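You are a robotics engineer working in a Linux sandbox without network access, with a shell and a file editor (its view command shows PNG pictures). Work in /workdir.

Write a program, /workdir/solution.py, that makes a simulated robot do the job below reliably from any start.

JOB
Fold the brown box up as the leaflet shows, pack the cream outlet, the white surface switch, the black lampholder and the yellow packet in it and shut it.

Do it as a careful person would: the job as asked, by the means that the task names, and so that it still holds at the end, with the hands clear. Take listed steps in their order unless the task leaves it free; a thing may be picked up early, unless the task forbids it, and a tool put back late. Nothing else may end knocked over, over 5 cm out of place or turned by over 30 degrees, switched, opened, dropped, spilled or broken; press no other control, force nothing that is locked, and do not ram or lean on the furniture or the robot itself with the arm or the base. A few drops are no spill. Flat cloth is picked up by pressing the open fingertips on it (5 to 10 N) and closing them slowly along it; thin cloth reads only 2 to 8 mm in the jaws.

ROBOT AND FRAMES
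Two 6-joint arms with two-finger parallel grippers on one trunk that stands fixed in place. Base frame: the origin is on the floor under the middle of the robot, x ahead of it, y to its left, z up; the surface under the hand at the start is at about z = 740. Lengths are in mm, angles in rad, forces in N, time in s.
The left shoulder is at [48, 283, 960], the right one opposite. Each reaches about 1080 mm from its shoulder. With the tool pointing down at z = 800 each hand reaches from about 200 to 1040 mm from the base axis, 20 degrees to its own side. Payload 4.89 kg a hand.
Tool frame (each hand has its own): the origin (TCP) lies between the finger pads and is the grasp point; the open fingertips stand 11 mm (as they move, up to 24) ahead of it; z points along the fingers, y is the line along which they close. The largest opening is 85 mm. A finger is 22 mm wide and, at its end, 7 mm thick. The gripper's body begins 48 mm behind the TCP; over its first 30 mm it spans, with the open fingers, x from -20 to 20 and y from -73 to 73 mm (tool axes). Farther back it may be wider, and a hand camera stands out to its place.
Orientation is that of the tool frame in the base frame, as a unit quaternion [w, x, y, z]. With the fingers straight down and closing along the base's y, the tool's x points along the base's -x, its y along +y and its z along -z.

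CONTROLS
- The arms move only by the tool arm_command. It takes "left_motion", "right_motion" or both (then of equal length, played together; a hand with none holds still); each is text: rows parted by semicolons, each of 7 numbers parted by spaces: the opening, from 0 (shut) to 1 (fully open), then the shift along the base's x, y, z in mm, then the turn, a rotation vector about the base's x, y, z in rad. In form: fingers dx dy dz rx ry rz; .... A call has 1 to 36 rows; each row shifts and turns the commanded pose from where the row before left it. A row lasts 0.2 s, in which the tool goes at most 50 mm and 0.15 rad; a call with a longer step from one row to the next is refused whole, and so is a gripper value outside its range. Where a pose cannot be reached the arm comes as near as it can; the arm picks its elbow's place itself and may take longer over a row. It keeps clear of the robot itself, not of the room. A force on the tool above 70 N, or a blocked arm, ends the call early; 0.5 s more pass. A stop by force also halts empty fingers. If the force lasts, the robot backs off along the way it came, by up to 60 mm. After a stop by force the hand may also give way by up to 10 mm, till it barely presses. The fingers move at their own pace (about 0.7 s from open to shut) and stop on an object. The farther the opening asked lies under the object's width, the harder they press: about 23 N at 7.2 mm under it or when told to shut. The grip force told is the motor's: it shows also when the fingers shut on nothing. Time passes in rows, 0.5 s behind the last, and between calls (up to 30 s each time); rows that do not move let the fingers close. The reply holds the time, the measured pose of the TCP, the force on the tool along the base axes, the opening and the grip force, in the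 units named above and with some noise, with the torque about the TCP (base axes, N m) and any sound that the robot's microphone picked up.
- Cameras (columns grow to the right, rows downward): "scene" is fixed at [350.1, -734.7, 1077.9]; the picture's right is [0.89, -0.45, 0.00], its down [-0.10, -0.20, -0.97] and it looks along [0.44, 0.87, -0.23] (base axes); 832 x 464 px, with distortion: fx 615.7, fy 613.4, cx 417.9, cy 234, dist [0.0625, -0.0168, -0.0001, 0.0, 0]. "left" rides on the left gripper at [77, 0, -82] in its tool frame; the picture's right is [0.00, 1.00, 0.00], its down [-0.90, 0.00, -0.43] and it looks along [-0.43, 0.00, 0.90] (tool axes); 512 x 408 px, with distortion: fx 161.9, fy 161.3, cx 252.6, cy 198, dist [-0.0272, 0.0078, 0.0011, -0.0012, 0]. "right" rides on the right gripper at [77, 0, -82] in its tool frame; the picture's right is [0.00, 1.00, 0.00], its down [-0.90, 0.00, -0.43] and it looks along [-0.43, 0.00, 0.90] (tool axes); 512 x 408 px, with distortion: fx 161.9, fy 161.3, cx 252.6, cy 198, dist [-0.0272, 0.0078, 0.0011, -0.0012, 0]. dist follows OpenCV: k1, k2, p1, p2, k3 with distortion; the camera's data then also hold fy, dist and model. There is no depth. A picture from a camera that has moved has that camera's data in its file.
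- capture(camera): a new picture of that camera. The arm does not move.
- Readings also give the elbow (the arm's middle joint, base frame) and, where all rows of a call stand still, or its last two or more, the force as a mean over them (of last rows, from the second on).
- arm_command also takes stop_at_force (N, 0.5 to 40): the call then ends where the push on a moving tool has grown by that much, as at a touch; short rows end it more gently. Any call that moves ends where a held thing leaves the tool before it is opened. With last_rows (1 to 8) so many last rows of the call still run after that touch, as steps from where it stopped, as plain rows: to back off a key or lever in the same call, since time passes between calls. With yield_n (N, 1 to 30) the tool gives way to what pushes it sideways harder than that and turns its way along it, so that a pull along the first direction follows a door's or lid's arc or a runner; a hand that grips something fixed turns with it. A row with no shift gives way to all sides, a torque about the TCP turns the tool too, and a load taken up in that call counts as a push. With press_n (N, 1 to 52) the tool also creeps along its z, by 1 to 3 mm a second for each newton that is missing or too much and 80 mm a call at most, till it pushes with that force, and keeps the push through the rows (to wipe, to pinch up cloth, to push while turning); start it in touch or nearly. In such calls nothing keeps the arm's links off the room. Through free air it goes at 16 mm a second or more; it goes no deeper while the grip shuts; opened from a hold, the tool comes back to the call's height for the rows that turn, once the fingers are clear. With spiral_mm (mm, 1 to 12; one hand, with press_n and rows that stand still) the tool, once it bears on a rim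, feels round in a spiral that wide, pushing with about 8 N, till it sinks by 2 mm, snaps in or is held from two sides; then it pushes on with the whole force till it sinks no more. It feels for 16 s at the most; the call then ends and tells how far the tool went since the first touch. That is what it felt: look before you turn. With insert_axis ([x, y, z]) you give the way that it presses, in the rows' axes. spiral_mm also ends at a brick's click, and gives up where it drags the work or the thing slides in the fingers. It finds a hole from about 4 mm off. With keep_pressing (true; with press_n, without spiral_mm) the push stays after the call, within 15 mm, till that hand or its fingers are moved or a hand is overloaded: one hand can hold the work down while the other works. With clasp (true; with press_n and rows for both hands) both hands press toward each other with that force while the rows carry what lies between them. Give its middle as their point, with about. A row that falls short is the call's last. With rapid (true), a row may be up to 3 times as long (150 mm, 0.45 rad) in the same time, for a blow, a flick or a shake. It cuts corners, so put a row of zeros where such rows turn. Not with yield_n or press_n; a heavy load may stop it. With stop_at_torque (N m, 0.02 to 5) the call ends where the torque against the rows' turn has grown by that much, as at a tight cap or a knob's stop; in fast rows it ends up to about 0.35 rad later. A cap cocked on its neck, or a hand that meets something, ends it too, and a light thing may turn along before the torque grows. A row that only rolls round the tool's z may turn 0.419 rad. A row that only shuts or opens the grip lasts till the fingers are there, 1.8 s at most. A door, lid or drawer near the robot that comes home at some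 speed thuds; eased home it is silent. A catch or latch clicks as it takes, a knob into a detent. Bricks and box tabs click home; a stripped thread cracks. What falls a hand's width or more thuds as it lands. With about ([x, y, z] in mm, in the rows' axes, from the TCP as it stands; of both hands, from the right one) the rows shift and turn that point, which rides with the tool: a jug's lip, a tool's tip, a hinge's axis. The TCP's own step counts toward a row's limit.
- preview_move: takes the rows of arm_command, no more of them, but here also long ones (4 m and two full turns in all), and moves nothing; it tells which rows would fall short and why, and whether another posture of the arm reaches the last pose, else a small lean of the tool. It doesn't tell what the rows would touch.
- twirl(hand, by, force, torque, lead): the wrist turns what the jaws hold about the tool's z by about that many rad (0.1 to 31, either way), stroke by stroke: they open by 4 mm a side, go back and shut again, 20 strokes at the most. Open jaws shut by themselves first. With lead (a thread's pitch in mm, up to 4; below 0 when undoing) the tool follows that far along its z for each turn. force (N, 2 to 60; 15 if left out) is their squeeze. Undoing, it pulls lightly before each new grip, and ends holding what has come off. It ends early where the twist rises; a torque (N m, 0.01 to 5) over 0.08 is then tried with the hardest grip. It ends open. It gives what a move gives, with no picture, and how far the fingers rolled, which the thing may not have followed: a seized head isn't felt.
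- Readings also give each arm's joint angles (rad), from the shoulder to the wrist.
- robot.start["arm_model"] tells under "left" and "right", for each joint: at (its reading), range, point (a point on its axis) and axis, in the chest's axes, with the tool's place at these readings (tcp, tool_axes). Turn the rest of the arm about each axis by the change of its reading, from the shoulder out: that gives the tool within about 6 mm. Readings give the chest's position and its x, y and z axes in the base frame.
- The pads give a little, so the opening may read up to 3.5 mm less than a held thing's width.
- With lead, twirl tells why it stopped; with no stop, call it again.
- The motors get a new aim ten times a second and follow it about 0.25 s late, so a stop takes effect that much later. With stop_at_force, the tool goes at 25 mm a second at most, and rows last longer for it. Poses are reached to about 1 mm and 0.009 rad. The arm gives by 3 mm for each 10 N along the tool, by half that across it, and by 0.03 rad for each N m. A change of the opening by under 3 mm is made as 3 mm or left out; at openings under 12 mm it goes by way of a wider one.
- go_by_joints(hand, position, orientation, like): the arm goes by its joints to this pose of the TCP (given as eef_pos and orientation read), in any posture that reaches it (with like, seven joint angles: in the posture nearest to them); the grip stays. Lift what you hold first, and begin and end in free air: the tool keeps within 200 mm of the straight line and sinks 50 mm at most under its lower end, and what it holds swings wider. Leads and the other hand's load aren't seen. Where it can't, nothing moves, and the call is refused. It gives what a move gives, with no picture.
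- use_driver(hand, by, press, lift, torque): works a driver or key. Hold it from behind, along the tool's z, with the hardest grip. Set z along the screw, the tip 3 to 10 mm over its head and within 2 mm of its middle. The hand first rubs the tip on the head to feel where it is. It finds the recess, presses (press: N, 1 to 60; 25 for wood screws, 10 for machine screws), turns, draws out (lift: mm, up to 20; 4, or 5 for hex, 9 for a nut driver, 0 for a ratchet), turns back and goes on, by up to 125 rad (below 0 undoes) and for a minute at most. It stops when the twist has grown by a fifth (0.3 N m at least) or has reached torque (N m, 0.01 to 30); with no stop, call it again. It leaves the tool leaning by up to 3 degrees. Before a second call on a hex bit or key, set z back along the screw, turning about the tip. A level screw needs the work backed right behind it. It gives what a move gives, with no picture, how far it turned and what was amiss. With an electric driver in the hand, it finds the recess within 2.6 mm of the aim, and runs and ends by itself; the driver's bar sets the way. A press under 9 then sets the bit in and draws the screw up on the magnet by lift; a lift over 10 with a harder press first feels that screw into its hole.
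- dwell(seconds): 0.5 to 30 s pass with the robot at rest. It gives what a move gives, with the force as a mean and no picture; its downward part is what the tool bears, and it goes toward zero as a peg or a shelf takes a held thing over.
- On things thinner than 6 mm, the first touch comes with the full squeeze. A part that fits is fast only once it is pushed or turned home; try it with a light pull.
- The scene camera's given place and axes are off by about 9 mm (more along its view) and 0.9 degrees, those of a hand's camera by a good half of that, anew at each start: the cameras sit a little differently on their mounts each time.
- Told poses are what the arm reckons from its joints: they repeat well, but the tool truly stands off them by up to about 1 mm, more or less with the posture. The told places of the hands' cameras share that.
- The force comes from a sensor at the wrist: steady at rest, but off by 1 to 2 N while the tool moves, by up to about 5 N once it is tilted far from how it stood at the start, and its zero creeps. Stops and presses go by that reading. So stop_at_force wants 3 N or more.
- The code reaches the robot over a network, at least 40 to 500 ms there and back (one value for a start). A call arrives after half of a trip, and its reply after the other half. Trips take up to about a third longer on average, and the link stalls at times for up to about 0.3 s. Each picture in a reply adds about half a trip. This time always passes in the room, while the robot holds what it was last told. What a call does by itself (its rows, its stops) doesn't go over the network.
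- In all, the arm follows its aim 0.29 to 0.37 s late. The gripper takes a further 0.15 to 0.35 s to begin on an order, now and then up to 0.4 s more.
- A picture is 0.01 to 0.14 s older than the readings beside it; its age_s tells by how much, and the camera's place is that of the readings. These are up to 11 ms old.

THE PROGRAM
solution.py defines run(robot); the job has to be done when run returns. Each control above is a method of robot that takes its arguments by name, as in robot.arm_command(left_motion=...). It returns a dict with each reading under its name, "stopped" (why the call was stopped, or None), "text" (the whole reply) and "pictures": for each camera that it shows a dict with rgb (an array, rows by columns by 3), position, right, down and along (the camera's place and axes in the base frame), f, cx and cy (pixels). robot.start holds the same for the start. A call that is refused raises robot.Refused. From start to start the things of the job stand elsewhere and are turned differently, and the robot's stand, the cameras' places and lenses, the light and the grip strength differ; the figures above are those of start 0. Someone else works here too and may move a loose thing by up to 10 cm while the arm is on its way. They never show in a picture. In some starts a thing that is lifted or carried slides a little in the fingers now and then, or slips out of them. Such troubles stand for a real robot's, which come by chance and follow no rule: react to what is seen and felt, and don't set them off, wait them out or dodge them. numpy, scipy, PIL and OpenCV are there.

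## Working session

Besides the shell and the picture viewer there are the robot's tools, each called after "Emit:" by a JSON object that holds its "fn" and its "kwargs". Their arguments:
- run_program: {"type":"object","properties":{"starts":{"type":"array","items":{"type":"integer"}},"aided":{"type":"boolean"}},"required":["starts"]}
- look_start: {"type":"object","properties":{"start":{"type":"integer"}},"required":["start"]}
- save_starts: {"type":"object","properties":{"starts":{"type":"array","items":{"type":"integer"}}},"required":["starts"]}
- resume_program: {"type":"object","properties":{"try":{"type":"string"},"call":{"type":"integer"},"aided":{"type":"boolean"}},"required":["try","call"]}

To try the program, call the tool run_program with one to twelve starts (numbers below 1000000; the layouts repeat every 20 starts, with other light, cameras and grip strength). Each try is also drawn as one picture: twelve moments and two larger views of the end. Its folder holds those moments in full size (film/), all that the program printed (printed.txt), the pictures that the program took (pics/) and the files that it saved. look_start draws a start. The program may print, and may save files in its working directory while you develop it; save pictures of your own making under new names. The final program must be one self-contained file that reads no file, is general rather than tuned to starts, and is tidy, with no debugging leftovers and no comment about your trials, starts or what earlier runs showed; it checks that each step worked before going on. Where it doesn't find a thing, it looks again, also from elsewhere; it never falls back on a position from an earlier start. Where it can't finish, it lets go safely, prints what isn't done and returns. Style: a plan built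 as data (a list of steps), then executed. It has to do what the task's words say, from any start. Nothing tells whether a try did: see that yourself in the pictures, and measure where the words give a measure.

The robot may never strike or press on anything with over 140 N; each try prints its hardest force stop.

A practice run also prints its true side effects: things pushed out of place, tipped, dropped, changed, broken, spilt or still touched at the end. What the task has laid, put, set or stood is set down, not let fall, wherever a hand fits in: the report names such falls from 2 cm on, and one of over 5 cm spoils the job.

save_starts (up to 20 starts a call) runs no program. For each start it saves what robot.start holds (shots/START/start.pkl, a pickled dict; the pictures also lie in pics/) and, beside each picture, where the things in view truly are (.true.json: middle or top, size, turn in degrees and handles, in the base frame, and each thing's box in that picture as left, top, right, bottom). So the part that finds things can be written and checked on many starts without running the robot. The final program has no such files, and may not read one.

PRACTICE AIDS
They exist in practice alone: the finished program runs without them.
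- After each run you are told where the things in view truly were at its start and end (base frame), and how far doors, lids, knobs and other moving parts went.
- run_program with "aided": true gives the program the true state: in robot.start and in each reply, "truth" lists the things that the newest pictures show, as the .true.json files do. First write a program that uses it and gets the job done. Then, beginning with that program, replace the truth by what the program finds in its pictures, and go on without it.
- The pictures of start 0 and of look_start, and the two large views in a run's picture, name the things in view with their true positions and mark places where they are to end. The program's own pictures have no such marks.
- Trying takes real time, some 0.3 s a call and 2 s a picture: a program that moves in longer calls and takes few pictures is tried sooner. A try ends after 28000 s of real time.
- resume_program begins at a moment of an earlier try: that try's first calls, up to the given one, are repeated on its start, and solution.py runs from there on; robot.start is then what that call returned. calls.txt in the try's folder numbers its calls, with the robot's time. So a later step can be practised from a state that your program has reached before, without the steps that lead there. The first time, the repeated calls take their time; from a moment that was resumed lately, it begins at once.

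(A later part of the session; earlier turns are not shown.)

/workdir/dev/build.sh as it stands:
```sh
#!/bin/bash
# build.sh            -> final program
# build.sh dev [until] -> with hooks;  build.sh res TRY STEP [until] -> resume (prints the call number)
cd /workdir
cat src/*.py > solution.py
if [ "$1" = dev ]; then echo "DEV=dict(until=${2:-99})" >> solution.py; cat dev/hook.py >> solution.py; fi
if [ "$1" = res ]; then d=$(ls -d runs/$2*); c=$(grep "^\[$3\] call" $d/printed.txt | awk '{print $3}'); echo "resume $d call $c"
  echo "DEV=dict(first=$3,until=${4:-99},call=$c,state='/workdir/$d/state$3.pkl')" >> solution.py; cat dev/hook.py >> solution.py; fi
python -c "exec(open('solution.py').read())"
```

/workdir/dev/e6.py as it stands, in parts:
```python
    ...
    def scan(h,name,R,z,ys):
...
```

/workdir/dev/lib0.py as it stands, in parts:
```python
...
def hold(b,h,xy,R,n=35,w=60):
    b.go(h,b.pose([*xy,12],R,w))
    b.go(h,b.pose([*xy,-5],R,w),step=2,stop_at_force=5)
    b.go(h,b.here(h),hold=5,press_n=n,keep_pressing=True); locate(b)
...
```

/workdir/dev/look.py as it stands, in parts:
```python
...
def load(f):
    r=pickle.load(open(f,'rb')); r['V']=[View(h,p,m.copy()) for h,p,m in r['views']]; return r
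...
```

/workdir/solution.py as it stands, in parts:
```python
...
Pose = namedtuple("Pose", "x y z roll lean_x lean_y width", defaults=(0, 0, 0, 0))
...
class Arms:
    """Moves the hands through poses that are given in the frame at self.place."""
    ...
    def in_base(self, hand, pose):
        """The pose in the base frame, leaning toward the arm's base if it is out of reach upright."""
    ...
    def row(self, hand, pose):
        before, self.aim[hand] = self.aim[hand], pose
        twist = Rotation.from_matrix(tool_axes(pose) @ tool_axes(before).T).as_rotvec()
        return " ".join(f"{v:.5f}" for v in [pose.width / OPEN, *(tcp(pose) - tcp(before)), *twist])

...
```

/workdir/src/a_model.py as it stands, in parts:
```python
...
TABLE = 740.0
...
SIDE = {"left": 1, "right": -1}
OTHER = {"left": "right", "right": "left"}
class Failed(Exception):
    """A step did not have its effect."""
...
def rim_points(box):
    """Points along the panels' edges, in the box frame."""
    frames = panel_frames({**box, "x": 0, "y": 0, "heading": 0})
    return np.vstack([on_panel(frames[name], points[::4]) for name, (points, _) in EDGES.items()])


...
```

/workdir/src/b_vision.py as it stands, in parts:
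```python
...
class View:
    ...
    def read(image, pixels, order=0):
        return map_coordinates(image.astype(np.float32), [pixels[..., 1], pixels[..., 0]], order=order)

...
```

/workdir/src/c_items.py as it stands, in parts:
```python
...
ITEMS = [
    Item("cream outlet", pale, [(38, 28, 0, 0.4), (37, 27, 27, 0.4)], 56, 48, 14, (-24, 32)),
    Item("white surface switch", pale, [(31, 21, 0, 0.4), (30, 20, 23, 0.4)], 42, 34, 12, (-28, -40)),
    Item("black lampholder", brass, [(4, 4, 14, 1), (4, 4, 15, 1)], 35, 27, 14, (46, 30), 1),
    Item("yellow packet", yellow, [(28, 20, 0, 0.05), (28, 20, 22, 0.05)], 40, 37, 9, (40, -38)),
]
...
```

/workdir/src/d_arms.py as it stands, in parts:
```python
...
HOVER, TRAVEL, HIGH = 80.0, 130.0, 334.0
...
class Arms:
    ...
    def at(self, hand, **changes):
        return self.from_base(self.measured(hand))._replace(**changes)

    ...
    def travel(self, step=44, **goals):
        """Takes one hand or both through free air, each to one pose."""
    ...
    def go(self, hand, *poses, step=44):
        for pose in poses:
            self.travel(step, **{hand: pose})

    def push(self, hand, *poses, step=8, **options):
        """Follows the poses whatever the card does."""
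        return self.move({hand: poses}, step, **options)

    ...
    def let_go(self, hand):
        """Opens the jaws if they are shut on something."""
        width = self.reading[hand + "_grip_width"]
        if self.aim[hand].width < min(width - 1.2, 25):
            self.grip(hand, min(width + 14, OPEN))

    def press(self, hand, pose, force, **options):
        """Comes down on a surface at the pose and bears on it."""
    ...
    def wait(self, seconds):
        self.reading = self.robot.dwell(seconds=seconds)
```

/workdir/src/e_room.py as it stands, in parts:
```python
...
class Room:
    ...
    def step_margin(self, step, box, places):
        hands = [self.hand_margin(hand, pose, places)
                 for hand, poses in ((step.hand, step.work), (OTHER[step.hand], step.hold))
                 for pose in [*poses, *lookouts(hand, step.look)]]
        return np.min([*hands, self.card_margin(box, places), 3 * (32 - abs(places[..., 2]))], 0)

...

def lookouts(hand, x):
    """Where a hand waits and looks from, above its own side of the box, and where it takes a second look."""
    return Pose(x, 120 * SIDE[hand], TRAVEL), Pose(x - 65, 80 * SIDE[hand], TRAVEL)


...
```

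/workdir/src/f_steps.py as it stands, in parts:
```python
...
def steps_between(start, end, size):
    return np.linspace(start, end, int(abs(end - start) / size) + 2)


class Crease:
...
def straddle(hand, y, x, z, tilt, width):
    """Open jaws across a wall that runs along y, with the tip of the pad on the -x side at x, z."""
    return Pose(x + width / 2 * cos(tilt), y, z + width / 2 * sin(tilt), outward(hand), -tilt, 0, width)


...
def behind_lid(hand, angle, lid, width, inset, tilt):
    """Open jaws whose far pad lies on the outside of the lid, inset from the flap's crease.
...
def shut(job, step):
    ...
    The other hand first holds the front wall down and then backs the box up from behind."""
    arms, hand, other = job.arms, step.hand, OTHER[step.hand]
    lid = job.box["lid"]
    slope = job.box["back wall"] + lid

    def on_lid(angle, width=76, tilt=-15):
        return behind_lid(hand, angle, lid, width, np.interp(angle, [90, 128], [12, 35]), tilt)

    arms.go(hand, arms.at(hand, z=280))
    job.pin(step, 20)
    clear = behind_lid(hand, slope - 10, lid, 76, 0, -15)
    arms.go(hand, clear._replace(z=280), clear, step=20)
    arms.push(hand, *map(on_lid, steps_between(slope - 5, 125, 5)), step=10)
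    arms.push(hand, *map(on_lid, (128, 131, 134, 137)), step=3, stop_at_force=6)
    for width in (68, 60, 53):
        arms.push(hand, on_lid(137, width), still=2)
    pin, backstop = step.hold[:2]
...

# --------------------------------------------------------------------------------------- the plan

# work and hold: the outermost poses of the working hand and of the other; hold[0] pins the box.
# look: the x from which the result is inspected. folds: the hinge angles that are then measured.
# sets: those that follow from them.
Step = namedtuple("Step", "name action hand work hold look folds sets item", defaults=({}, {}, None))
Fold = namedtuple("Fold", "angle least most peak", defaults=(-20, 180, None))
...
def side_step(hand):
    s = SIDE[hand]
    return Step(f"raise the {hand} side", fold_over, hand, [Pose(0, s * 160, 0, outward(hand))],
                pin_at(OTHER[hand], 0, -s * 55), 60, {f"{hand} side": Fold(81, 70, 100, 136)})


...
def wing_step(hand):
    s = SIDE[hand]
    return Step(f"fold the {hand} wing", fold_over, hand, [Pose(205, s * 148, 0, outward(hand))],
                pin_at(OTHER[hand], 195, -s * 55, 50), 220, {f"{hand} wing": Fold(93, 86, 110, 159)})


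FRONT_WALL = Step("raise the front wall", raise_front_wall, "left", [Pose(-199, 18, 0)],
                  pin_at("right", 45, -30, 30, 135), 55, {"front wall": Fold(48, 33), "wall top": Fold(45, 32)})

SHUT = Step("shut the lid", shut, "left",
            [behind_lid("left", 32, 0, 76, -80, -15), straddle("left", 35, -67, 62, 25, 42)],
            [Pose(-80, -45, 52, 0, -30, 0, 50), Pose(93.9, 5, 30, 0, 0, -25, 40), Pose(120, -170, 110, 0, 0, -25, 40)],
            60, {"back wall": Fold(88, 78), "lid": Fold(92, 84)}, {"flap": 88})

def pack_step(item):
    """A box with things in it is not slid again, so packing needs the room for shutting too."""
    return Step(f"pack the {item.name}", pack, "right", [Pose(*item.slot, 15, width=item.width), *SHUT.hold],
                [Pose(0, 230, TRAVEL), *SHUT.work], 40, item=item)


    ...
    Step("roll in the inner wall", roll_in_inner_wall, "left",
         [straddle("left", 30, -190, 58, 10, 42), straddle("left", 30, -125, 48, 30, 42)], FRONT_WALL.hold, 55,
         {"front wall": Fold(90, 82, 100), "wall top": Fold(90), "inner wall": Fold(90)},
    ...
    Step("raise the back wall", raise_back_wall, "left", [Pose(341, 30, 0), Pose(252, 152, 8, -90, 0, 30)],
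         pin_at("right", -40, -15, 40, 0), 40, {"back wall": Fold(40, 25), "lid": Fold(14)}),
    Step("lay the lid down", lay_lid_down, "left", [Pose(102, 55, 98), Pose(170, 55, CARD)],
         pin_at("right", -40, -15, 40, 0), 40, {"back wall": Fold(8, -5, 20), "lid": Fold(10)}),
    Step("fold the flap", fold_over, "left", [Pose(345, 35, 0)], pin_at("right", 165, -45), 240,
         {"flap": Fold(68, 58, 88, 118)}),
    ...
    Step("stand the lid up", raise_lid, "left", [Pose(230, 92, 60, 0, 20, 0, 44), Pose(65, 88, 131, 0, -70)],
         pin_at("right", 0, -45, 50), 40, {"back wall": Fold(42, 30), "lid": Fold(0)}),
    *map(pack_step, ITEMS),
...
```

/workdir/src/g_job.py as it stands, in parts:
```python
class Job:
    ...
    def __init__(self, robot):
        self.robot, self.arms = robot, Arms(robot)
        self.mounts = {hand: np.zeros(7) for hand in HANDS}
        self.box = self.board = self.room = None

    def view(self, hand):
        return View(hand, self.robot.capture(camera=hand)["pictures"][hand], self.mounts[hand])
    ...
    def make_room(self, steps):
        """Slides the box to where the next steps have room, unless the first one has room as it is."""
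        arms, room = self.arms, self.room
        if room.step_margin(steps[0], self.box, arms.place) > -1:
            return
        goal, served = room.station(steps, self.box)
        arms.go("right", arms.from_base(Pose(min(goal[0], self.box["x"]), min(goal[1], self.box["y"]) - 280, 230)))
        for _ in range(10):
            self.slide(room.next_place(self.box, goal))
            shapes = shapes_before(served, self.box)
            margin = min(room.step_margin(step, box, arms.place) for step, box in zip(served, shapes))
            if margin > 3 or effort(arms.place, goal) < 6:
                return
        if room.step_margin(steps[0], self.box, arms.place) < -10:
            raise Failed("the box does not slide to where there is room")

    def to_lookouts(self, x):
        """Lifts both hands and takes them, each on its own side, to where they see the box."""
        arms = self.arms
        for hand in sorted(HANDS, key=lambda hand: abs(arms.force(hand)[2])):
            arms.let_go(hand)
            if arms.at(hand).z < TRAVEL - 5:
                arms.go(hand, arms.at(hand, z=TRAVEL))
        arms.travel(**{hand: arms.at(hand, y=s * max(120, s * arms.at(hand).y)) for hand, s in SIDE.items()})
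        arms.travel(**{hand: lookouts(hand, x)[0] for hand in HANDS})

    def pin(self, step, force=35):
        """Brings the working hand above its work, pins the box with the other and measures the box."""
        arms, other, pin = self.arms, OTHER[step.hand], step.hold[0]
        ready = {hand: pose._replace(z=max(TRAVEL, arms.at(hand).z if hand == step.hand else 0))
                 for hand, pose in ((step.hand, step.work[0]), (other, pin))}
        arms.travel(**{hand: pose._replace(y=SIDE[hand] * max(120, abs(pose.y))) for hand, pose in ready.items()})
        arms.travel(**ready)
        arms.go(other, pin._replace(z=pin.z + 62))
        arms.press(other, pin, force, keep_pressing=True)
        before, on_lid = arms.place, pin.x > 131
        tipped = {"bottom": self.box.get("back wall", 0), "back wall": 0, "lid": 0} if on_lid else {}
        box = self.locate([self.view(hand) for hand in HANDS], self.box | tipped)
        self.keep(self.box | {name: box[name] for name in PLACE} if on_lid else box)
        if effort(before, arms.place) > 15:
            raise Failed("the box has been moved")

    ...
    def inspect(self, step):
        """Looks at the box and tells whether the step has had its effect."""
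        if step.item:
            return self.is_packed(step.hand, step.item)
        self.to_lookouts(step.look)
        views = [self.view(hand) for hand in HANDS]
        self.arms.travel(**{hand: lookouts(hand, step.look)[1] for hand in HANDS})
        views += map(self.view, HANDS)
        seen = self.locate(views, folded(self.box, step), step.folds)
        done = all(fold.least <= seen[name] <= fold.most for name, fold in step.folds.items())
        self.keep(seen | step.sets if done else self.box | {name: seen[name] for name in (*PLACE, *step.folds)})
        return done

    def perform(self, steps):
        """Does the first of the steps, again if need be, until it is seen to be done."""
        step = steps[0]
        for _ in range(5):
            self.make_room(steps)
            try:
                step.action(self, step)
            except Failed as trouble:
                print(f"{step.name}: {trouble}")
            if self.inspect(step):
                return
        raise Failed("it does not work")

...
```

```bash
cd /workdir; cat dev/t5.py dev/dry.py dev/xb.sh; ls dev my | head -120
```

```text
import sys,time,pickle,json,glob,os; sys.path.insert(0,'dev'); from truth import *
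exec(''.join(open(f).read() for f in sorted(glob.glob('src/*.py'))))
np.set_printoptions(precision=0,suppress=True,linewidth=200)
def synth(s):
    T=start_truth(s); r=Room.__new__(Room); cells=grid(*map(np.arange,r.SHAPE))*r.CELL+r.CORNER
    fp=T.get('white face plate'); 
    xe,yl=(fp['centre'][0]-320,fp['centre'][1]+1255) if fp else XY[s]
    T.setdefault('card box leaflet',dict(centre=[xe+483,yl-930],yaw=-96))
    N=['cream outlet','white surface switch','black lampholder','yellow packet']
    T.setdefault('small black board',dict(centre=np.mean([T[n]['centre'] for n in N],0),yaw=T[N[0]]['yaw']))
    def rect(t,sz): return np.max(abs(lay(cells-t['centre'][:2],(0,0,-t['yaw'])))-sz,1)
    tall=(rect(T['card box leaflet'],np.array([210,96.5]))<2)|((cells[:,0]>xe+420)&(cells[:,1]>yl-385))|(cells[:,0]>xe+770)|((cells[:,1]>yl-20)&(cells[:,0]>xe+30))
    tall=np.maximum.accumulate(tall.reshape(r.SHAPE),0); bd=rect(T['small black board'],BOARD).reshape(r.SHAPE)<0
    r.gaps={n:(distance_transform_edt(~t)-distance_transform_edt(t))*4 for n,t in (('tall',tall),('any',tall|bd))}; r.edge=xe+5
    t=T['brown box']; return r,dict(x=t['centre'][0],y=t['centre'][1],heading=wrap(t['yaw']+90)),(xe,yl)
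XY={1:(270,610),2:(420,710),3:(470,810),4:(270,660),5:(370,760),6:(320,760),7:(270,760),8:(420,660),9:(420,660),10:(470,760),12:(370,610),13:(420,810),14:(270,660),15:(470,660),17:(370,760),18:(370,710),19:(420,710)}
if __name__=='__main__':
  ST={}
  for s in map(int,sys.argv[1:]) if sys.argv[1:] else range(20):
    r,box,xy=synth(s); out=f'{s} {xy} {place_of(box)}:'; t=time.time()
    for i,step in enumerate(PLAN):
        m=r.step_margin(step,box,place_of(box))
        if m<=0:
            g,served=r.station(PLAN[i:],box); legs=0; worst=99
            while effort(place_of(box),g)>1 and legs<12:
                p=r.next_place(box,g); worst=min(worst,r.card_margin(box,np.linspace(place_of(box),p,8)[1:]).min()); box.update(zip(PLACE,p)); legs+=1
            out+=f' |{i}:{g} n{len(served)} legs{legs}({worst:.0f})'; m=r.step_margin(step,box,place_of(box))
        ST[s,i]=place_of(box).tolist(); out+=f' {m:.0f}'; box=folded(box,step)
    print(out,'%.0fs'%(time.time()-t))
  json.dump([[*k,v] for k,v in ST.items()],open('my/stations.json','w'))
"""Kinematic dry run of the plan on synthetic rooms: records both hands' poses at every row."""
import sys,pickle; sys.path.insert(0,'dev')
exec(open('dev/t5.py').read().split("if __name__")[0])
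class Fake:
    Refused=KeyError
    def __init__(s):
        s.P={'left':[np.array([504,247,1077.]),DOWN.copy()],'right':[np.array([679,-240,1036.]),DOWN.copy()]}; s.w={h:85 for h in HANDS}; s.t=0; s.rec=[]; s.tag=None; s.start=s.reply(); s.n=0
    def reply(s):
        r={'stopped':None,'text':'','time_s':s.t}
        for h,(p,R) in s.P.items(): r[h+'_eef_pos']=p.copy(); r[h+'_orientation']=np.roll(Rotation.from_matrix(R).as_quat(),1); r[h+'_ft_force']=np.zeros(3); r[h+'_grip_width']=s.w[h]
        return r
    def arm_command(s,**k):
        R={h:[np.array(r.split(),float) for r in k[h+'_motion'].split(';')] for h in HANDS if h+'_motion' in k}; s.n+=1; s.t+=0.7
        for rows in zip(*R.values()):
            for h,r in zip(R,rows):
                assert np.linalg.norm(r[1:4])<=50 and np.linalg.norm(r[4:])<=0.15 and 0<=r[0]<=1,r
                s.P[h]=[s.P[h][0]+r[1:4],Rotation.from_rotvec(r[4:]).as_matrix()@s.P[h][1]]; s.w[h]=r[0]*85
            s.t+=0.2; s.rec.append((s.tag,{h:(v[0].copy(),v[1].copy(),s.w[h]) for h,v in s.P.items()}))
        return s.reply()
    def dwell(s,seconds): s.t+=seconds; return s.reply()
def touch(self,hand,pose,force=4,step=2):
    if force>=6: self.push(hand,pose,step=step); return False
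    a=np.array(self.at(hand)[:3]); d=np.array(pose[:3])-a; p=np.array(pose[:3])-d/np.linalg.norm(d)*6
    self.push(hand,pose._replace(x=p[0],y=p[1],z=p[2]),step=step); return True
Arms.touch=touch
Job.view=lambda s,h:None
Job.locate=lambda self,views,box,hinges=():dict(box)
def spot_item(view,item,near,within):
    t=start_truth(s)[item.name]; return Pose(*t['centre'][:2],10+item.grasp,wrap(t['yaw']+90,item.period),width=item.width+16)
_g=Arms.grip
Arms.grip=lambda self,h,w:_g(self,h,w)+3
OUT={}
for s in map(int,sys.argv[1:]) if sys.argv[1:] else range(20):
    F=Fake(); job=Job(F); job.room,box,xy=synth(s); job.keep(box); job.board=np.r_[np.mean([start_truth(s)[i.name]['centre'][:2] for i in ITEMS],0),0]; job.arms.travel(left=Pose(-200,300,HIGH),right=Pose(-200,-300,HIGH)) if abs(box['heading'])<40 else None
    T=[]
    for i,step in enumerate(PLAN):
        F.tag=i; t=F.t
        job.perform(PLAN[i:]); T.append(int(F.t-t))
    print(s,T,int(F.t),F.n); OUT[s]=F.rec
pickle.dump(OUT,open('my/dry.pkl','wb'))
#!/bin/bash
# xb.sh TRY STEP CALL FILE : experiment FILE (defines exp(job, step)) from call CALL of TRY, with the job state of STEP
cd /workdir; d=$(ls -d runs/$1*)
cat src/*.py > solution.py
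echo "DEV=dict(first=$2,call=$3,state='/workdir/$d/state$2.pkl')" >> solution.py; cat dev/hook.py >> solution.py
cat >> solution.py <<EOT
def run(robot):
    S=Spy(robot); SPY.append(S); job=Job(S); job.survey()
    for h in HANDS: job.arms.aim[h]=job.arms.aim[h]._replace(width=float(np.clip(robot.start[h+'_grip_width'],0,85)) if robot.start[h+'_grip_width']>2 else 0)
    job.arms.sync(*HANDS); job.robot.capture(camera='scene'); p=S.place()
    if p is not None: job.keep(job.box|dict(zip(PLACE,p)))
    print('place',job.arms.place)
    try: exp(job,PLAN[$2])
    except Failed as e: print('failed',e)
EOT
cat $4 >> solution.py
python -c "exec(open('solution.py').read())"; echo resume $d call $3
dev:
build.sh
dry.py
e1.py
e2.py
e3.py
e4.py
e5.py
e6.py
e7.py
fit0.py
hook.py
lib0.py
look.py
t1.py
t2.py
t3.py
t4.py
t5.py
t6.py
t7.py
t8.py
t9.py
truth.py
viz.py
x1.py
x2.py
xb.sh

my:
a_model_v0.py
all_left.png
all_right.png
all_scene.png
b_vision_v0.py
blank.png
close.pkl
dry.pkl
grip.png
items.png
layouts.png
leaf.png
leafs.png
maps.png
s16.png
src_v043
stations.json
sv.png
x0.pkl
```

```bash
cd /workdir && cat src/*.py > solution.py && cat >> solution.py <<'EOT'
import pickle
def run(robot):
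    A=Arms(robot); home=dict(A.aim); out=[]
    def prev(L,R):
        A.aim=dict(home)
        m={h+'_motion':';'.join(A.row(h,A.in_base(h,p)) for p in P) for h,P in (('left',L),('right',R))}
        return robot.preview_move(**m)['text']
    for xl in (650,750,820,880,930,980):
      for zl in (0,130,220):
        for zr in (3,130):
          for xr in (300,380,460,540,620):
            if xr>xl-200: continue
            l=Pose(xl,290,zl)
            t=prev([l,l],[Pose(xr,-50,zr),Pose(xr,300,zr)])
            out.append((xl,zl,xr,zr,t))
    pickle.dump(out,open('scan.pkl','wb')); print(out[0]); print(out[-1])
EOT
```

```text
(no output)
```

Emit:
{"fn": "run_program", "kwargs": {"starts": [0]}}

```text
start 0: the program ran to its end; ended at 10 s after 156 calls; force stops 0; side effects: none; picture: runs/059_start0/film.png
truly, at the start (base frame, mm): brown box middle [719.0, 238.0, 741.0], turned -98.0 degrees; cream outlet middle [730.0, -35.0, 765.0], turned -90.0 degrees; brown box inside top [721.0, 238.0, 743.0], turned -98.0 degrees; white surface switch middle [730.0, -127.0, 763.0], turned -90.0 degrees; black lampholder middle [625.0, -35.0, 766.0], turned -90.0 degrees; yellow packet middle [625.0, -127.0, 761.0], turned -90.0 degrees; small black board middle [680.0, -80.0, 745.0], turned -90.0 degrees; brown box inner wall middle [559.0, 262.0, 741.0], turned to -0.0 degrees (shut 90.0, open 0.0); card box leaflet middle [946.0, -180.0, 873.0], turned -88.0 degrees; brown box wall top middle [586.0, 258.0, 741.0], turned to -0.0 degrees (shut 90.0, open 0.0); brown box front wall middle [614.0, 254.0, 741.0], turned to -0.0 degrees (shut 90.0, open 0.0); brown box right front ear middle [596.0, 139.0, 741.0], turned to -0.0 degrees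 (shut 90.0, open 0.0); brown box left front ear middle [630.0, 368.0, 741.0], turned to -0.0 degrees (shut 90.0, open 0.0); white face plate middle [790.0, -495.0, 757.0], turned -90.0 degrees; brown box right side middle [702.0, 123.0, 741.0], turned to 0.0 degrees (shut 90.0, open 0.0); brown box left side middle [736.0, 353.0, 741.0], turned to 0.0 degrees (shut 90.0, open 0.0)
truly, at the end (base frame, mm): brown box middle [719.0, 238.0, 741.0], turned -98.0 degrees; cream outlet middle [730.0, -35.0, 765.0], turned -90.0 degrees; brown box inside top [721.0, 238.0, 743.0], turned -98.0 degrees; white surface switch middle [730.0, -127.0, 763.0], turned -90.0 degrees; black lampholder middle [625.0, -35.0, 766.0], turned -90.0 degrees; yellow packet middle [625.0, -127.0, 761.0], turned -90.0 degrees; small black board middle [680.0, -80.0, 745.0], turned -90.0 degrees; brown box inner wall middle [559.0, 262.0, 741.0], turned to -0.0 degrees (shut 90.0, open 0.0); card box leaflet middle [946.0, -180.0, 873.0], turned -88.0 degrees; brown box wall top middle [586.0, 258.0, 741.0], turned to -0.0 degrees (shut 90.0, open 0.0); brown box front wall middle [614.0, 254.0, 741.0], turned to -0.0 degrees (shut 90.0, open 0.0); brown box right front ear middle [596.0, 139.0, 741.0], turned to -0.0 degrees (shut 90.0, open 0.0); brown box left front ear middle [630.0, 368.0, 741.0], turned to -0.0 degrees (shut 90.0, open 0.0); white face plate middle [790.0, -495.0, 757.0], turned -90.0 degrees; brown box right side middle [702.0, 123.0, 741.0], turned to 0.0 degrees (shut 90.0, open 0.0); brown box left side middle [736.0, 353.0, 741.0], turned to 0.0 degrees (shut 90.0, open 0.0)
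truly, parts that move: brown box inner wall turns from 90 (shut) to 0 (open) degrees: -0 at the start, -0 to -0 on the way, -0 at the end; brown box wall top turns from 90 (shut) to 0 (open) degrees: -0 at the start, -0 to -0 on the way, -0 at the end; brown box front wall turns from 90 (shut) to 0 (open) degrees: -0 at the start, -0 to -0 on the way, -0 at the end; brown box right front ear turns from 90 (shut) to 0 (open) degrees: -0 at the start, -0 to -0 on the way, -0 at the end; brown box left front ear turns from 90 (shut) to 0 (open) degrees: -0 at the start, -0 to -0 on the way, -0 at the end; brown box right side turns from 90 (shut) to 0 (open) degrees: 0 at the start, 0 to 0 on the way, 0 at the end; brown box left side turns from 90 (shut) to 0 (open) degrees: 0 at the start, 0 to 0 on the way, 0 at the end
(650, 0, 300, 3, 'every row is in reach')
(980, 220, 620, 130, 'every row is in reach')
```

```bash
cd /workdir && python - <<'EOT'
import pickle,re
o=pickle.load(open('runs/059_start0/scan.pkl','rb'))
from collections import defaultdict
D=defaultdict(list)
for xl,zl,xr,zr,t in o:
    m=re.findall(r'(left|right)[^\n]*?row (\d): ([^;]*); short by ([\d.]+)',t)
    D[xl,zl,zr].append(f"{xr}:"+('ok' if not m else '/'.join(f"{h[0]}{r}{'A' if 'other' in w else 'B' if 'body' in w else '?'}{300-float(s):.0f}" for h,r,w,s in m)))
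for k,v in D.items(): print(k,*v)
print({t[:200] for *_,t in o if 'every' not in t}.pop())
EOT
```

```text
(650, 0, 3) 300:ok 380:ok
(650, 0, 130) 300:r2A236 380:ok
(650, 130, 3) 300:ok 380:ok
(650, 130, 130) 300:ok 380:ok
(650, 220, 3) 300:ok 380:ok
(650, 220, 130) 300:ok 380:ok
(750, 0, 3) 300:ok 380:ok 460:ok 540:ok
(750, 0, 130) 300:r2A167 380:r2A170 460:ok 540:r2A245
(750, 130, 3) 300:ok 380:ok 460:ok 540:ok
(750, 130, 130) 300:r2A239 380:ok 460:ok 540:ok
(750, 220, 3) 300:ok 380:ok 460:ok 540:ok
(750, 220, 130) 300:ok 380:ok 460:ok 540:ok
(820, 0, 3) 300:r2A256 380:ok 460:ok 540:ok 620:ok
(820, 0, 130) 300:r2A161 380:r2A140 460:r2A180 540:r2A295 620:r2A268
(820, 130, 3) 300:ok 380:ok 460:ok 540:ok 620:ok
(820, 130, 130) 300:r2A169 380:r2A178 460:ok 540:ok 620:ok
(820, 220, 3) 300:ok 380:ok 460:ok 540:ok 620:ok
(820, 220, 130) 300:r2A184 380:r2A214 460:ok 540:ok 620:ok
(880, 0, 3) 300:r2A209 380:ok 460:ok 540:ok 620:ok
(880, 0, 130) 300:r2A183 380:r2A134 460:r2A147 540:r2A223 620:ok
(880, 130, 3) 300:r2A248 380:ok 460:ok 540:ok 620:ok
(880, 130, 130) 300:r2A161 380:r2A139 460:r2A177 540:r2A284 620:ok
(880, 220, 3) 300:ok 380:ok 460:ok 540:ok 620:ok
(880, 220, 130) 300:r2A159 380:r2A141 460:r2A189 540:ok 620:ok
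(930, 0, 3) 300:r2A198 380:r2A164 460:r2A158 540:r2A267 620:ok
(930, 0, 130) 300:r2A194 380:r2A141 460:r2A137 540:r2A198 620:r2A275
(930, 130, 3) 300:r2A214 380:ok 460:ok 540:ok 620:ok
(930, 130, 130) 300:r2A181 380:r2A136 460:r2A150 540:r2A230 620:ok
(930, 220, 3) 300:r2A255 380:ok 460:ok 540:ok 620:ok
(930, 220, 130) 300:r2A164 380:r2A142 460:r2A181 540:r2A295 620:ok
(980, 0, 3) 300:r2A198 380:r2A162 460:r2A152 540:r2A225 620:ok
(980, 0, 130) 300:r2A197 380:r2A147 460:r2A139 540:r2A197 620:r2A274
(980, 130, 3) 300:r2A209 380:ok 460:ok 540:ok 620:ok
(980, 130, 130) 300:r2A191 380:r2A139 460:r2A150 540:r2A223 620:ok
(980, 220, 3) 300:r2A244 380:ok 460:ok 540:ok 620:ok
(980, 220, 130) 300:r2A170 380:r2A142 460:r2A173 540:r2A275 620:ok
right hand would fall short: row 2 (row 2: the arm would meet the other arm; short by 16.0 mm and 0.0 rad; no clear posture reaches the last pose from here)
```

```bash
cd /workdir && cat runs/035_start*/printed.txt | cut -c1-220 | tail -32
```

```text
box [578.6 221.2] -0.7
cream outlet weight [ 0.1  0.4 -1.6] 54.7 17.1
down 483s r [-21.  32.  15.] [-0.4  0.5 -0.4] w55 B=41 Lw=90 [ 0. -0.  1.] y-0 t0
white surface switch weight [ 0.8  0.2 -0.6] 41.3 17.4
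down 501s r [-28. -40.  13.] [ 0.4  0.3 -0.1] w41 B=41 Rw=91 [ 0. -0.  1.] y-0 t0
black lampholder weight [-0.2 -0.  -0.6] 45.1 0.0
down 518s r [43. 30. 13.] [-0.1  0.3 -0.2] w45 B=41 Lw=90 [ 0. -0.  1.] y-0 t0
yellow packet weight [ 0.2  0.  -1.6] 39.6 6.0
down 535s r [ 35. -39.  11.] [-0.3 -0.   0.5] w40 B=41 Rw=91 [ 0. -0.  1.] y-0 t0
hold 551s r [-80. -45.  51.] [-3.  -3.8 19.6] w52 Lw=90 flap=68 [1. 2. 1.] y-0 t0
behind 555s l [216.  34. 121.] [ 0.1 -0.7  0.4] w76 B=41 Lw=90 Rw=91 flap=68 [1. 2. 1.] y-0 t0
90 560s l [ 46.  34. 201.] [ 1.3 -0.8  0.2] w76 lid=6 Lw=90 Rw=91 flap=68 [1. 2. 2.] y-0 t0
125 564s l [-22.  34. 160.] [ 1.3 -0.2  0.7] w77 lid=34 Lw=90 Rw=91 flap=68 [1. 2. 2.] y-0 t0
137 567s l [-40.  34. 142.] [0.9 0.1 2.1] w76 lid=46 Lw=90 Rw=91 flap=68 [1. 2. 1.] y-0 t0
trap 569s l [-30.  34. 139.] [ 0.6 -0.8  1. ] w54 lid=46 Lw=90 Rw=91 flap=68 [1. 2. 1.] y-0 t0
backstop 576s r [94.  5. 31.] [ 0.  -0.2  0.3] w40 B=90 lid=46 Lw=90 Rw=91 flap=68 [-1.  2.  1.] y-0 t0
squeezed 580s l [-46.  34.  94.] [-2.1 -0.1  2.1] w43 B=90 lid=66 Lw=90 flap=97 [0. 2. 1.] y-0 t0
(-67, 62, 25, 42) 584s l [-48.  34.  71.] [-2.3  0.8  1.9] w42 B=90 lid=75 Lw=90 flap=104 [0. 2. 1.] y-0 t0
(-68, 58, 20, 42) 585s l [-49.  34.  66.] [-3.   1.1  2.6] w43 B=90 lid=79 Lw=90 flap=101 [0. 2. 1.] y-0 t0
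(-76, 57, 10, 42) 586s l [-56.  34.  61.] [0.9 0.1 0.6] w42 B=90 lid=84 Lw=90 flap=95 [-1.  2.  1.] y-0 t0
(-76, 54, 0, 42) 588s l [-56.  34.  54.] [ 0.5 -0.6  1.8] w42 B=90 lid=89 Lw=90 flap=91 [-1.  2.  1.] y-0 t0
(-76, 50, 0, 42) 589s l [-54.  34.  52.] [-0.9 -2.4  6. ] w42 B=90 lid=90 Lw=90 flap=90 [-1.  2.  1.] y-0 t0
backstop off 602s r [108.   6.  31.] [-0.8  0.3 -0.3] w40 B=88 lid=92 Lw=90 flap=88 [-1.  2.  1.] y-0 t0
 605s l [-54.  35.  54.] [ 0.1 -0.1  0.4] w42 B=87 lid=93 Lw=90 flap=87 [-1.  2.  1.] y-0 t0
 608s l [-55.  35.  64.] [ 0.2 -0.1  0.5] w42 B=87 lid=93 Lw=90 flap=87 [-1.  2.  1.] y-0 t0
 614s l [-55.  35.  94.] [ 0.4 -0.3  0.5] w42 B=87 lid=93 Lw=90 flap=87 [-1.  2.  1.] y-0 t0
 646s l [-55.  35.  94.] [0.2 0.  0.3] w42 B=87 lid=93 Lw=90 flap=87 [-1.  2.  1.] y-0 t0
 676s l [-55.  35.  94.] [ 0.3 -0.3  0.3] w42 B=87 lid=93 Lw=90 flap=87 [-1.  2.  1.] y-0 t0
```

```bash
cd /workdir && python - <<'EOT'
import re
p='src/g_job.py'; s=open(p).read()
a=s.index('    def to_lookouts'); b=s.index('        before, on_lid')
s=s[:a]+'''    def withdraw(self, hand, lookout):
        """Lifts a hand and takes it, on its own side, to where it sees the box."""
        arms, s = self.arms, SIDE[hand]
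        arms.let_go(hand)
        up = arms.at(hand, z=max(arms.at(hand).z, TRAVEL))
        arms.go(hand, up, up._replace(y=s * max(s * up.y, s * lookout.y)), lookout)

    def pin(self, step, force=35):
        """Pins the box with one hand, brings the working hand above its work and measures the box.
        The working arm reaches out last, for it would meet the other's wrist while that is up."""
        arms, hand, other, pin = self.arms, step.hand, OTHER[step.hand], step.hold[0]
        ready = step.work[0]._replace(z=max(TRAVEL, arms.at(hand).z))
        aside = ready._replace(y=SIDE[hand] * max(130, abs(ready.y)))
        arms.travel(**{hand: aside._replace(x=pin.x), other: pin._replace(y=SIDE[other] * 120, z=TRAVEL)})
        arms.go(other, pin._replace(z=TRAVEL), pin._replace(z=pin.z + 62))
        arms.press(other, pin, force, keep_pressing=True)
        arms.go(hand, aside, ready)
'''+s[b:]
s=s.replace('''        self.to_lookouts(step.look)
''','''        for hand in (step.hand, OTHER[step.hand]):
            self.withdraw(hand, lookouts(hand, *step.look)[0])
''').replace("lookouts(hand, step.look)[1]","lookouts(hand, *step.look)[1]")
open(p,'w').write(s)

p='src/e_room.py'; s=open(p).read()
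s=s.replace("*lookouts(hand, step.look)","*lookouts(hand, *step.look)").replace("def lookouts(hand, x):","def lookouts(hand, x, y):").replace("Pose(x, 120 * SIDE[hand], TRAVEL), Pose(x - 65, 80 * SIDE[hand], TRAVEL)","Pose(x, y * SIDE[hand], TRAVEL), Pose(x - 65, (y - 40) * SIDE[hand], TRAVEL)")
open(p,'w').write(s)

p='src/f_steps.py'; s=open(p).read()
a=s.index('    arms.go(hand, arms.at(hand, z=280))'); b=s.index('# --------------------------------------------------------------------------------------- the plan')
s=s[:a]+'''    def press_on(poses, force):
        if arms.push(hand, *poses, step=3, swing=3, stop_at_force=force):
            raise Failed("the lid catches on the box")

    pin, backstop, behind = step.hold
    over = rim_points(job.box)[:, 2].max() - TABLE + 30
    arms.go(hand, arms.at(hand, z=over))
    job.pin(step, 20)
    clear = behind_lid(hand, slope - 10, lid, 76, 0, -15)
    arms.go(hand, clear._replace(z=over), clear, step=20)
    try:
        arms.push(hand, *map(on_lid, steps_between(slope - 5, 125, 5)), step=10)
        press_on(map(on_lid, (128, 131, 134, 137)), 8)
        for width in (68, 60, 53):
            arms.push(hand, on_lid(137, width), still=2)
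        arms.go(other, pin._replace(x=pin.x - 15, z=pin.z + 15), pin._replace(x=-110, y=-170, z=110, width=40),
                behind, behind._replace(y=-100, z=70), backstop._replace(x=behind.x))
        arms.push(other, backstop, step=5)
        press_on([on_lid(*shape) for shape in [(141, 52, -9), (145, 49, -2), (149, 46, 6), (153, 43, 14), (156, 42, 18)]]
                 + [straddle(hand, 35, *point, 42) for point in [(-67, 62, 25), (-68, 58, 20), (-76, 57, 10)]], 12)
        arms.push(hand, *[straddle(hand, 35, -76, z, 0, 42) for z in (54, 50)], step=3, swing=3, stop_at_force=10)
        arms.wait(10)
    finally:
        if arms.at(other).x > 0:
            arms.go(other, backstop._replace(x=behind.x), step=3)
            arms.go(other, behind._replace(y=-100, z=70), behind)
        arms.push(hand, arms.at(hand, z=arms.at(hand).z + 25), step=3)
        arms.go(hand, arms.at(hand, z=250), step=15)


'''+s[b:]
s=s.replace("# look: the x from which","# look: the place from which")
s=s.replace("-s * 55), 60, {f","-s * 55), (60, 120), {f").replace("-s * 55), 60,\n","-s * 55), (60, 120),\n").replace("50), 220, {f","50), (220, 120), {f")
s=s.replace("30, 135), 55,","30, 135), (55, 120),").replace("FRONT_WALL.hold, 55,","FRONT_WALL.hold, (55, 120),")
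s=s.replace('behind_lid("left", 32, 0, 76, -80, -15)','behind_lid("left", 40, 13, 76, 0, -15)').replace('            60, {"back wall": Fold(88','            (20, 200), {"back wall": Fold(88')
s=s.replace("*SHUT.work], 40, item","*SHUT.work], SHUT.look, item").replace("40, 0), 40, {","40, 0), (40, 120), {").replace("-45), 240,","-45), (240, 120),").replace("-45, 50), 40, {","-45, 50), (40, 120), {")
open(p,'w').write(s)
EOT
sed -n '/the plan$/,$p' src/f_steps.py; python dev/t5.py
```

```text
# --------------------------------------------------------------------------------------- the plan

# work and hold: the outermost poses of the working hand and of the other; hold[0] pins the box.
# look: the place from which the result is inspected. folds: the hinge angles that are then measured.
# sets: those that follow from them.
Step = namedtuple("Step", "name action hand work hold look folds sets item", defaults=({}, {}, None))
Fold = namedtuple("Fold", "angle least most peak", defaults=(-20, 180, None))


def pin_at(hand, x, y, width=60, roll=None):
    return [Pose(x, y, CARD, outward(hand) if roll is None else roll, width=width)]


def side_step(hand):
    s = SIDE[hand]
    return Step(f"raise the {hand} side", fold_over, hand, [Pose(0, s * 160, 0, outward(hand))],
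                pin_at(OTHER[hand], 0, -s * 55), (60, 120), {f"{hand} side": Fold(81, 70, 100, 136)})


def ears_step(hand):
    s = SIDE[hand]
    return Step(f"turn in the {hand} ears", turn_in_ears, hand,
                [Pose(x, s * 135, 11, 0, 0, s * 12, 40) for x in (-135, 135)], pin_at(OTHER[hand], 0, -s * 55), (60, 120),
                {f"{hand} {ear}": Fold(85, 60) for ear in ("front ear", "back ear")})


def wing_step(hand):
    s = SIDE[hand]
    return Step(f"fold the {hand} wing", fold_over, hand, [Pose(205, s * 148, 0, outward(hand))],
                pin_at(OTHER[hand], 195, -s * 55, 50), (220, 120), {f"{hand} wing": Fold(93, 86, 110, 159)})


FRONT_WALL = Step("raise the front wall", raise_front_wall, "left", [Pose(-199, 18, 0)],
                  pin_at("right", 45, -30, 30, 135), (55, 120), {"front wall": Fold(48, 33), "wall top": Fold(45, 32)})

SHUT = Step("shut the lid", shut, "left",
            [behind_lid("left", 40, 13, 76, 0, -15), straddle("left", 35, -67, 62, 25, 42)],
            [Pose(-80, -45, 52, 0, -30, 0, 50), Pose(93.9, 5, 30, 0, 0, -25, 40), Pose(120, -170, 110, 0, 0, -25, 40)],
            (20, 200), {"back wall": Fold(88, 78), "lid": Fold(92, 84)}, {"flap": 88})


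def pack_step(item):
    """A box with things in it is not slid again, so packing needs the room for shutting too."""
    return Step(f"pack the {item.name}", pack, "right", [Pose(*item.slot, 15, width=item.width), *SHUT.hold],
                [Pose(0, 230, TRAVEL), *SHUT.work], SHUT.look, item=item)


PLAN = [
    side_step("right"),
    side_step("left"),
    ears_step("left"),
    ears_step("right"),
    FRONT_WALL,
    Step("roll in the inner wall", roll_in_inner_wall, "left",
         [straddle("left", 30, -190, 58, 10, 42), straddle("left", 30, -125, 48, 30, 42)], FRONT_WALL.hold, (55, 120),
         {"front wall": Fold(90, 82, 100), "wall top": Fold(90), "inner wall": Fold(90)},
         {"wall top": 90, "inner wall": 90, "left side": 89, "right side": 89}),
    Step("raise the back wall", raise_back_wall, "left", [Pose(341, 30, 0), Pose(252, 152, 8, -90, 0, 30)],
         pin_at("right", -40, -15, 40, 0), (40, 120), {"back wall": Fold(40, 25), "lid": Fold(14)}),
    Step("lay the lid down", lay_lid_down, "left", [Pose(102, 55, 98), Pose(170, 55, CARD)],
         pin_at("right", -40, -15, 40, 0), (40, 120), {"back wall": Fold(8, -5, 20), "lid": Fold(10)}),
    Step("fold the flap", fold_over, "left", [Pose(345, 35, 0)], pin_at("right", 165, -45), (240, 120),
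         {"flap": Fold(68, 58, 88, 118)}),
    wing_step("left"),
    wing_step("right"),
    Step("stand the lid up", raise_lid, "left", [Pose(230, 92, 60, 0, 20, 0, 44), Pose(65, 88, 131, 0, -70)],
         pin_at("right", 0, -45, 50), (40, 120), {"back wall": Fold(42, 30), "lid": Fold(0)}),
    *map(pack_step, ITEMS),
    SHUT,
]
0 (470.0, 760.0) [719. 238.  -8.]: 32 27 |2:[605. 166.  15.] n6 legs2(21) 21 19 21 21 21 21 |8:[573. 222.   0.] n1 legs1(10) 10 |9:[589. 222. -10.] n1 legs1(10) 12 8 12 12 12 12 12 12 11s
1 (270.0, 610.0) [487.  47.  -2.]: |0:[469.  87.  -5.] n4 legs1(8) 26 26 26 26 |4:[517. 103. -10.] n2 legs1(25) 27 27 |6:[405.  15.  15.] n2 legs2(21) 21 21 |8:[389.  87.   0.] n3 legs1(19) 21 24 24 |11:[485. 135. -20.] n6 legs2(18) 21 26 26 26 26 26 19s
2 (420, 710) [623. 174.   4.]: 3 3 3 3 |4:[539. 150.  10.] n13 legs1(4) 12 12 12 12 9 12 9 12 12 12 12 12 12 5s
3 (470, 810) [683. 255. -16.]: |0:[605. 223.  15.] n8 legs2(-32) 17 21 21 21 21 21 17 21 |8:[573. 231.   0.] n1 legs1(10) 5 |9:[597. 271. -25.] n1 legs2(3) 3 3 3 3 3 |14:[589. 223.   0.] n3 legs1(5) 26 26 26 14s
4 (270.0, 660.0) [496. 105.  -3.]: 10 10 10 10 1 10 |6:[389.  97.  10.] n5 legs1(12) 12 12 10 12 8 |11:[429.  57.  10.] n6 legs1(17) 18 17 17 17 17 17 6s
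5 (370, 760) [547. 238.  -2.]: 13 13 13 13 4 |5:[505. 166.  15.] n5 legs1(15) 21 21 14 16 17 |10:[505. 198.  25.] n7 legs1(11) 11 11 11 11 11 11 11 6s
6 (320.0, 760.0) [572. 191.   7.]: 2 10 10 |3:[455. 167.   5.] n2 legs1(27) 28 29 |5:[463. 167.  15.] n5 legs1(29) 14 18 29 14 26 |10:[463. 183.  25.] n2 legs1(12) 13 13 |12:[463. 183.   5.] n5 legs1(22) 32 32 32 32 32 12s
7 (320.0, 760.0) [503. 207.   9.]: |0:[511. 215.   0.] n4 legs1(3) 27 27 26 27 |4:[471. 135.  20.] n4 legs2(21) 25 24 26 30 |8:[439. 127.  10.] n9 legs1(12) 12 12 12 10 12 12 12 12 12 12s
8 (420, 660) [671. 130. -10.]: 7 7 |2:[539.  98.  10.] n15 legs2(12) 12 12 12 12 12 12 9 12 9 12 12 12 12 12 12 5s
9 (420, 660) [683. 150. -30.]: |0:[563. 174. -15.] n6 legs1(-25) 29 29 29 29 28 29 |6:[563.  70.  15.] n2 legs2(29) 18 19 |8:[531. 118.   0.] n9 legs1(15) 18 18 18 18 18 18 18 18 18 13s
10 (470, 760) [678. 210.   2.]: 14 24 24 6 |4:[605. 162.  15.] n3 legs1(21) 21 21 21 |7:[613. 194.  15.] n1 legs1(0) 27 |8:[581. 186.   0.] n2 legs1(-1) 12 11 |10:[581. 218.   0.] n7 legs1(17) 16 18 18 18 18 18 18 13s
11 (420.0, 760.0) [685. 244. 120.]: |0:[547. 180.  10.] n17 legs5(5) 18 20 20 20 20 20 11 20 20 14 20 20 20 20 20 20 20 6s
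12 (370, 610) [548.  36.  -1.]: |0:[505.  12.  15.] n8 legs1(4) 21 21 21 21 21 21 21 21 |8:[481.  68.   0.] n9 legs1(18) 18 18 18 18 18 18 18 18 18 9s
13 (420, 810) [641. 284.  -7.]: 21 21 5 21 |4:[555. 212.  15.] n4 legs2(21) 21 21 21 21 |8:[531. 236.   0.] n9 legs1(18) 14 17 17 12 18 18 18 18 18 8s
14 (270.0, 660.0) [462. 131. -12.]: 7 7 7 7 |4:[517. 139.  -5.] n2 legs2(5) 20 20 |6:[389.  91.  10.] n5 legs2(12) 12 12 12 12 12 |11:[437.  35.  20.] n6 legs1(17) 22 27 27 27 27 27 11s
15 (470, 660) [674. 127. -27.]: |0:[613. 143. -15.] n6 legs1(-30) 29 29 29 27 28 29 |6:[605.  71.  15.] n2 legs1(21) 17 21 |8:[589. 119.   5.] n9 legs1(11) 13 19 19 13 19 19 19 19 19 13s
16 (270.0, 810.0) [526. 266.  -8.]: 6 7 |2:[461. 306. -10.] n2 legs1(12) 24 27 |4:[557. 282.  -5.] n1 legs1(25) 25 |5:[565. 242.   0.] n1 legs1(16) 14 |6:[389. 250.  10.] n5 legs2(12) 12 12 9 12 11 |11:[557. 298. -15.] n3 legs2(11) 11 9 9 |14:[493. 250.   0.] n3 legs1(19) 14 14 14 21s
17 (370, 760) [594. 176.  13.]: 12 14 14 |3:[505. 160.  15.] n5 legs1(15) 21 21 21 21 21 |8:[489. 232.   0.] n3 legs1(22) 19 26 25 |11:[505. 168.  10.] n6 legs1(26) 25 28 28 28 28 28 11s
18 (370, 710) [560. 146.  -5.]: 0 0 0 0 |4:[497. 114.  15.] n13 legs1(7) 13 13 13 13 13 13 13 13 13 13 13 13 13 5s
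19 (420.0, 710.0) [603. 178. 108.]: |0:[555. 114.  15.] n8 legs3(9) 21 21 21 21 21 21 21 21 |8:[531. 170.   0.] n9 legs1(18) 18 18 18 18 18 18 18 18 18 10s
```

```bash
cd /workdir && python - <<'EOT'
p='src/f_steps.py'; s=open(p).read()
s=s.replace('''    """A box with things in it is not slid again, so packing needs the room for shutting too."""
    return Step(f"pack the {item.name}", pack, "right", [Pose(*item.slot, 15, width=item.width), *SHUT.hold],
                [Pose(0, 230, TRAVEL), *SHUT.work], SHUT.look, item=item)''','''    """A box with things in it is not slid again, so packing needs the room for all that follows."""
    slots = [Pose(*each.slot, 15, width=each.width) for each in ITEMS]
    return Step(f"pack the {item.name}", pack, "right", slots + SHUT.hold, [Pose(0, 230, TRAVEL)] + SHUT.work,
                SHUT.look, item=item)''')
open(p,'w').write(s)
p='src/g_job.py'; s=open(p).read()
s=s.replace("        self.box = self.board = self.room = None\n","        self.box = self.board = self.room = None\n        self.loaded = False\n")
s=s.replace("        if room.step_margin(steps[0], self.box, arms.place) > -1:","        if self.loaded or room.step_margin(steps[0], self.box, arms.place) > -1:")
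s=s.replace("            self.make_room(steps)\n","            self.make_room(steps)\n            self.loaded |= step.item is not None\n")
open(p,'w').write(s)
EOT
dev/build.sh res 058 16
```

```text
resume runs/058_start16 call 599
```

Emit:
{"fn": "resume_program", "kwargs": {"try": "058_start16", "call": 599, "aided": true}}

```text
start 16: the program ran to its end; ended at 1272 s after 48 calls; force stops 0; side effects: none; picture: runs/060_start16/film.png
truly, at the start (base frame, mm): brown box middle [526.0, 266.0, 741.0], turned -98.0 degrees; cream outlet middle [453.0, -52.0, 765.0], turned 86.0 degrees; brown box inside top [528.0, 266.0, 743.0], turned -98.0 degrees; white surface switch middle [459.0, 39.0, 763.0], turned 86.0 degrees; black lampholder middle [557.0, -60.0, 766.0], turned 86.0 degrees; yellow packet middle [564.0, 32.0, 761.0], turned 86.0 degrees; card box leaflet middle [753.0, -126.0, 873.0], turned -96.0 degrees; brown box left side middle [543.0, 381.0, 741.0], turned to 0.0 degrees (shut 90.0, open 0.0); small black board middle [506.0, -11.0, 745.0], turned 86.0 degrees; brown box left back ear middle [647.0, 365.0, 741.0], turned to 0.0 degrees (shut 90.0, open 0.0); brown box left front ear middle [436.0, 396.0, 741.0], turned to -0.0 degrees (shut 90.0, open 0.0); brown box back wall middle [631.0, 251.0, 741.0], turned to -0.0 degrees (shut 90.0, open 0.0); brown box left lid wing middle [749.0, 340.0, 741.0], turned to 0.0 degrees (shut 90.0, open 0.0); white face plate middle [590.0, -445.0, 757.0], turned -90.0 degrees; brown box front wall middle [421.0, 281.0, 741.0], turned to -0.0 degrees (shut 90.0, open 0.0); blue work t-shirt middle [823.0, 574.0, 790.0], its own corners (two of the hem, then the upper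 outer ends) [[922.0, 531.0, 746.0], [890.0, 549.0, 745.0], [921.0, 614.0, 774.0], [920.0, 599.0, 748.0]], the middle of its top edge [765.0, 596.0, 822.0], 12% lying open
truly, at the end (base frame, mm): brown box middle [537.0, 283.0, 741.0], turned -100.0 degrees; brown box left lid wing middle [556.0, 368.0, 772.0], turned to 90.0 degrees (shut 90.0, open 0.0); brown box right lid wing middle [525.0, 198.0, 772.0], turned to 93.6 degrees (shut 90.0, open 0.0); brown box left side middle [554.0, 373.0, 766.0], turned to 89.2 degrees (shut 90.0, open 0.0); brown box right side middle [521.0, 192.0, 766.0], turned to 89.2 degrees (shut 90.0, open 0.0); brown box wall top middle [460.0, 297.0, 791.0], turned to 89.4 degrees (shut 90.0, open 0.0); brown box lid middle [543.0, 282.0, 791.0], turned to 91.3 degrees (shut 90.0, open 0.0); brown box lid flap middle [468.0, 295.0, 771.0], turned to 88.5 degrees (shut 90.0, open 0.0); brown box front wall middle [457.0, 297.0, 766.0], turned to 89.4 degrees (shut 90.0, open 0.0); small black board middle [506.0, -11.0, 745.0], turned 86.0 degrees; brown box back wall middle [618.0, 268.0, 766.0], turned to 88.6 degrees (shut 90.0, open 0.0); blue work t-shirt middle [823.0, 574.0, 790.0], its own corners (two of the hem, then the upper outer ends) [[922.0, 531.0, 746.0], [890.0, 549.0, 745.0], [921.0, 614.0, 774.0], [920.0, 599.0, 748.0]], the middle of its top edge [765.0, 596.0, 822.0], 12% lying open; grey wash crate middle [820.0, 580.0, 785.0], turned -90.0 degrees; card box leaflet middle [753.0, -126.0, 873.0], turned -96.0 degrees
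truly, parts that move: brown box left side turns from 90 (shut) to 0 (open) degrees: 0 at the start, 0 to 89.2 on the way, 89.2 at the end; brown box left back ear turns from 90 (shut) to 0 (open) degrees: 0 at the start, 0 to 90 on the way, 89.5 at the end; brown box left front ear turns from 90 (shut) to 0 (open) degrees: -0 at the start, -0 to -0 on the way, -0 at the end; brown box back wall turns from 90 (shut) to 0 (open) degrees: -0 at the start, -0 to 90.5 on the way, 88.6 at the end; brown box left lid wing turns from 90 (shut) to 0 (open) degrees: 0 at the start, 0 to 90 on the way, 90 at the end; brown box front wall turns from 90 (shut) to 0 (open) degrees: -0 at the start, -0 to 89.4 on the way, 89.4 at the end; brown box right side turns from 90 (shut) to 0 (open) degrees: 89.2 at the start, 89.2 to 89.2 on the way, 89.2 at the end; brown box wall top turns from 90 (shut) to 0 (open) degrees: 89.4 at the start, 89.4 to 89.4 on the way, 89.4 at the end
[16] call 601 1173s margin 9
  645 at [538.1 282.8 -10.2] moved [ 0.4  0.3 -0.6] err [ 1.  -0.1 -0. ] B90 lid89/91 c0.000 2s
done: shut the lid
```

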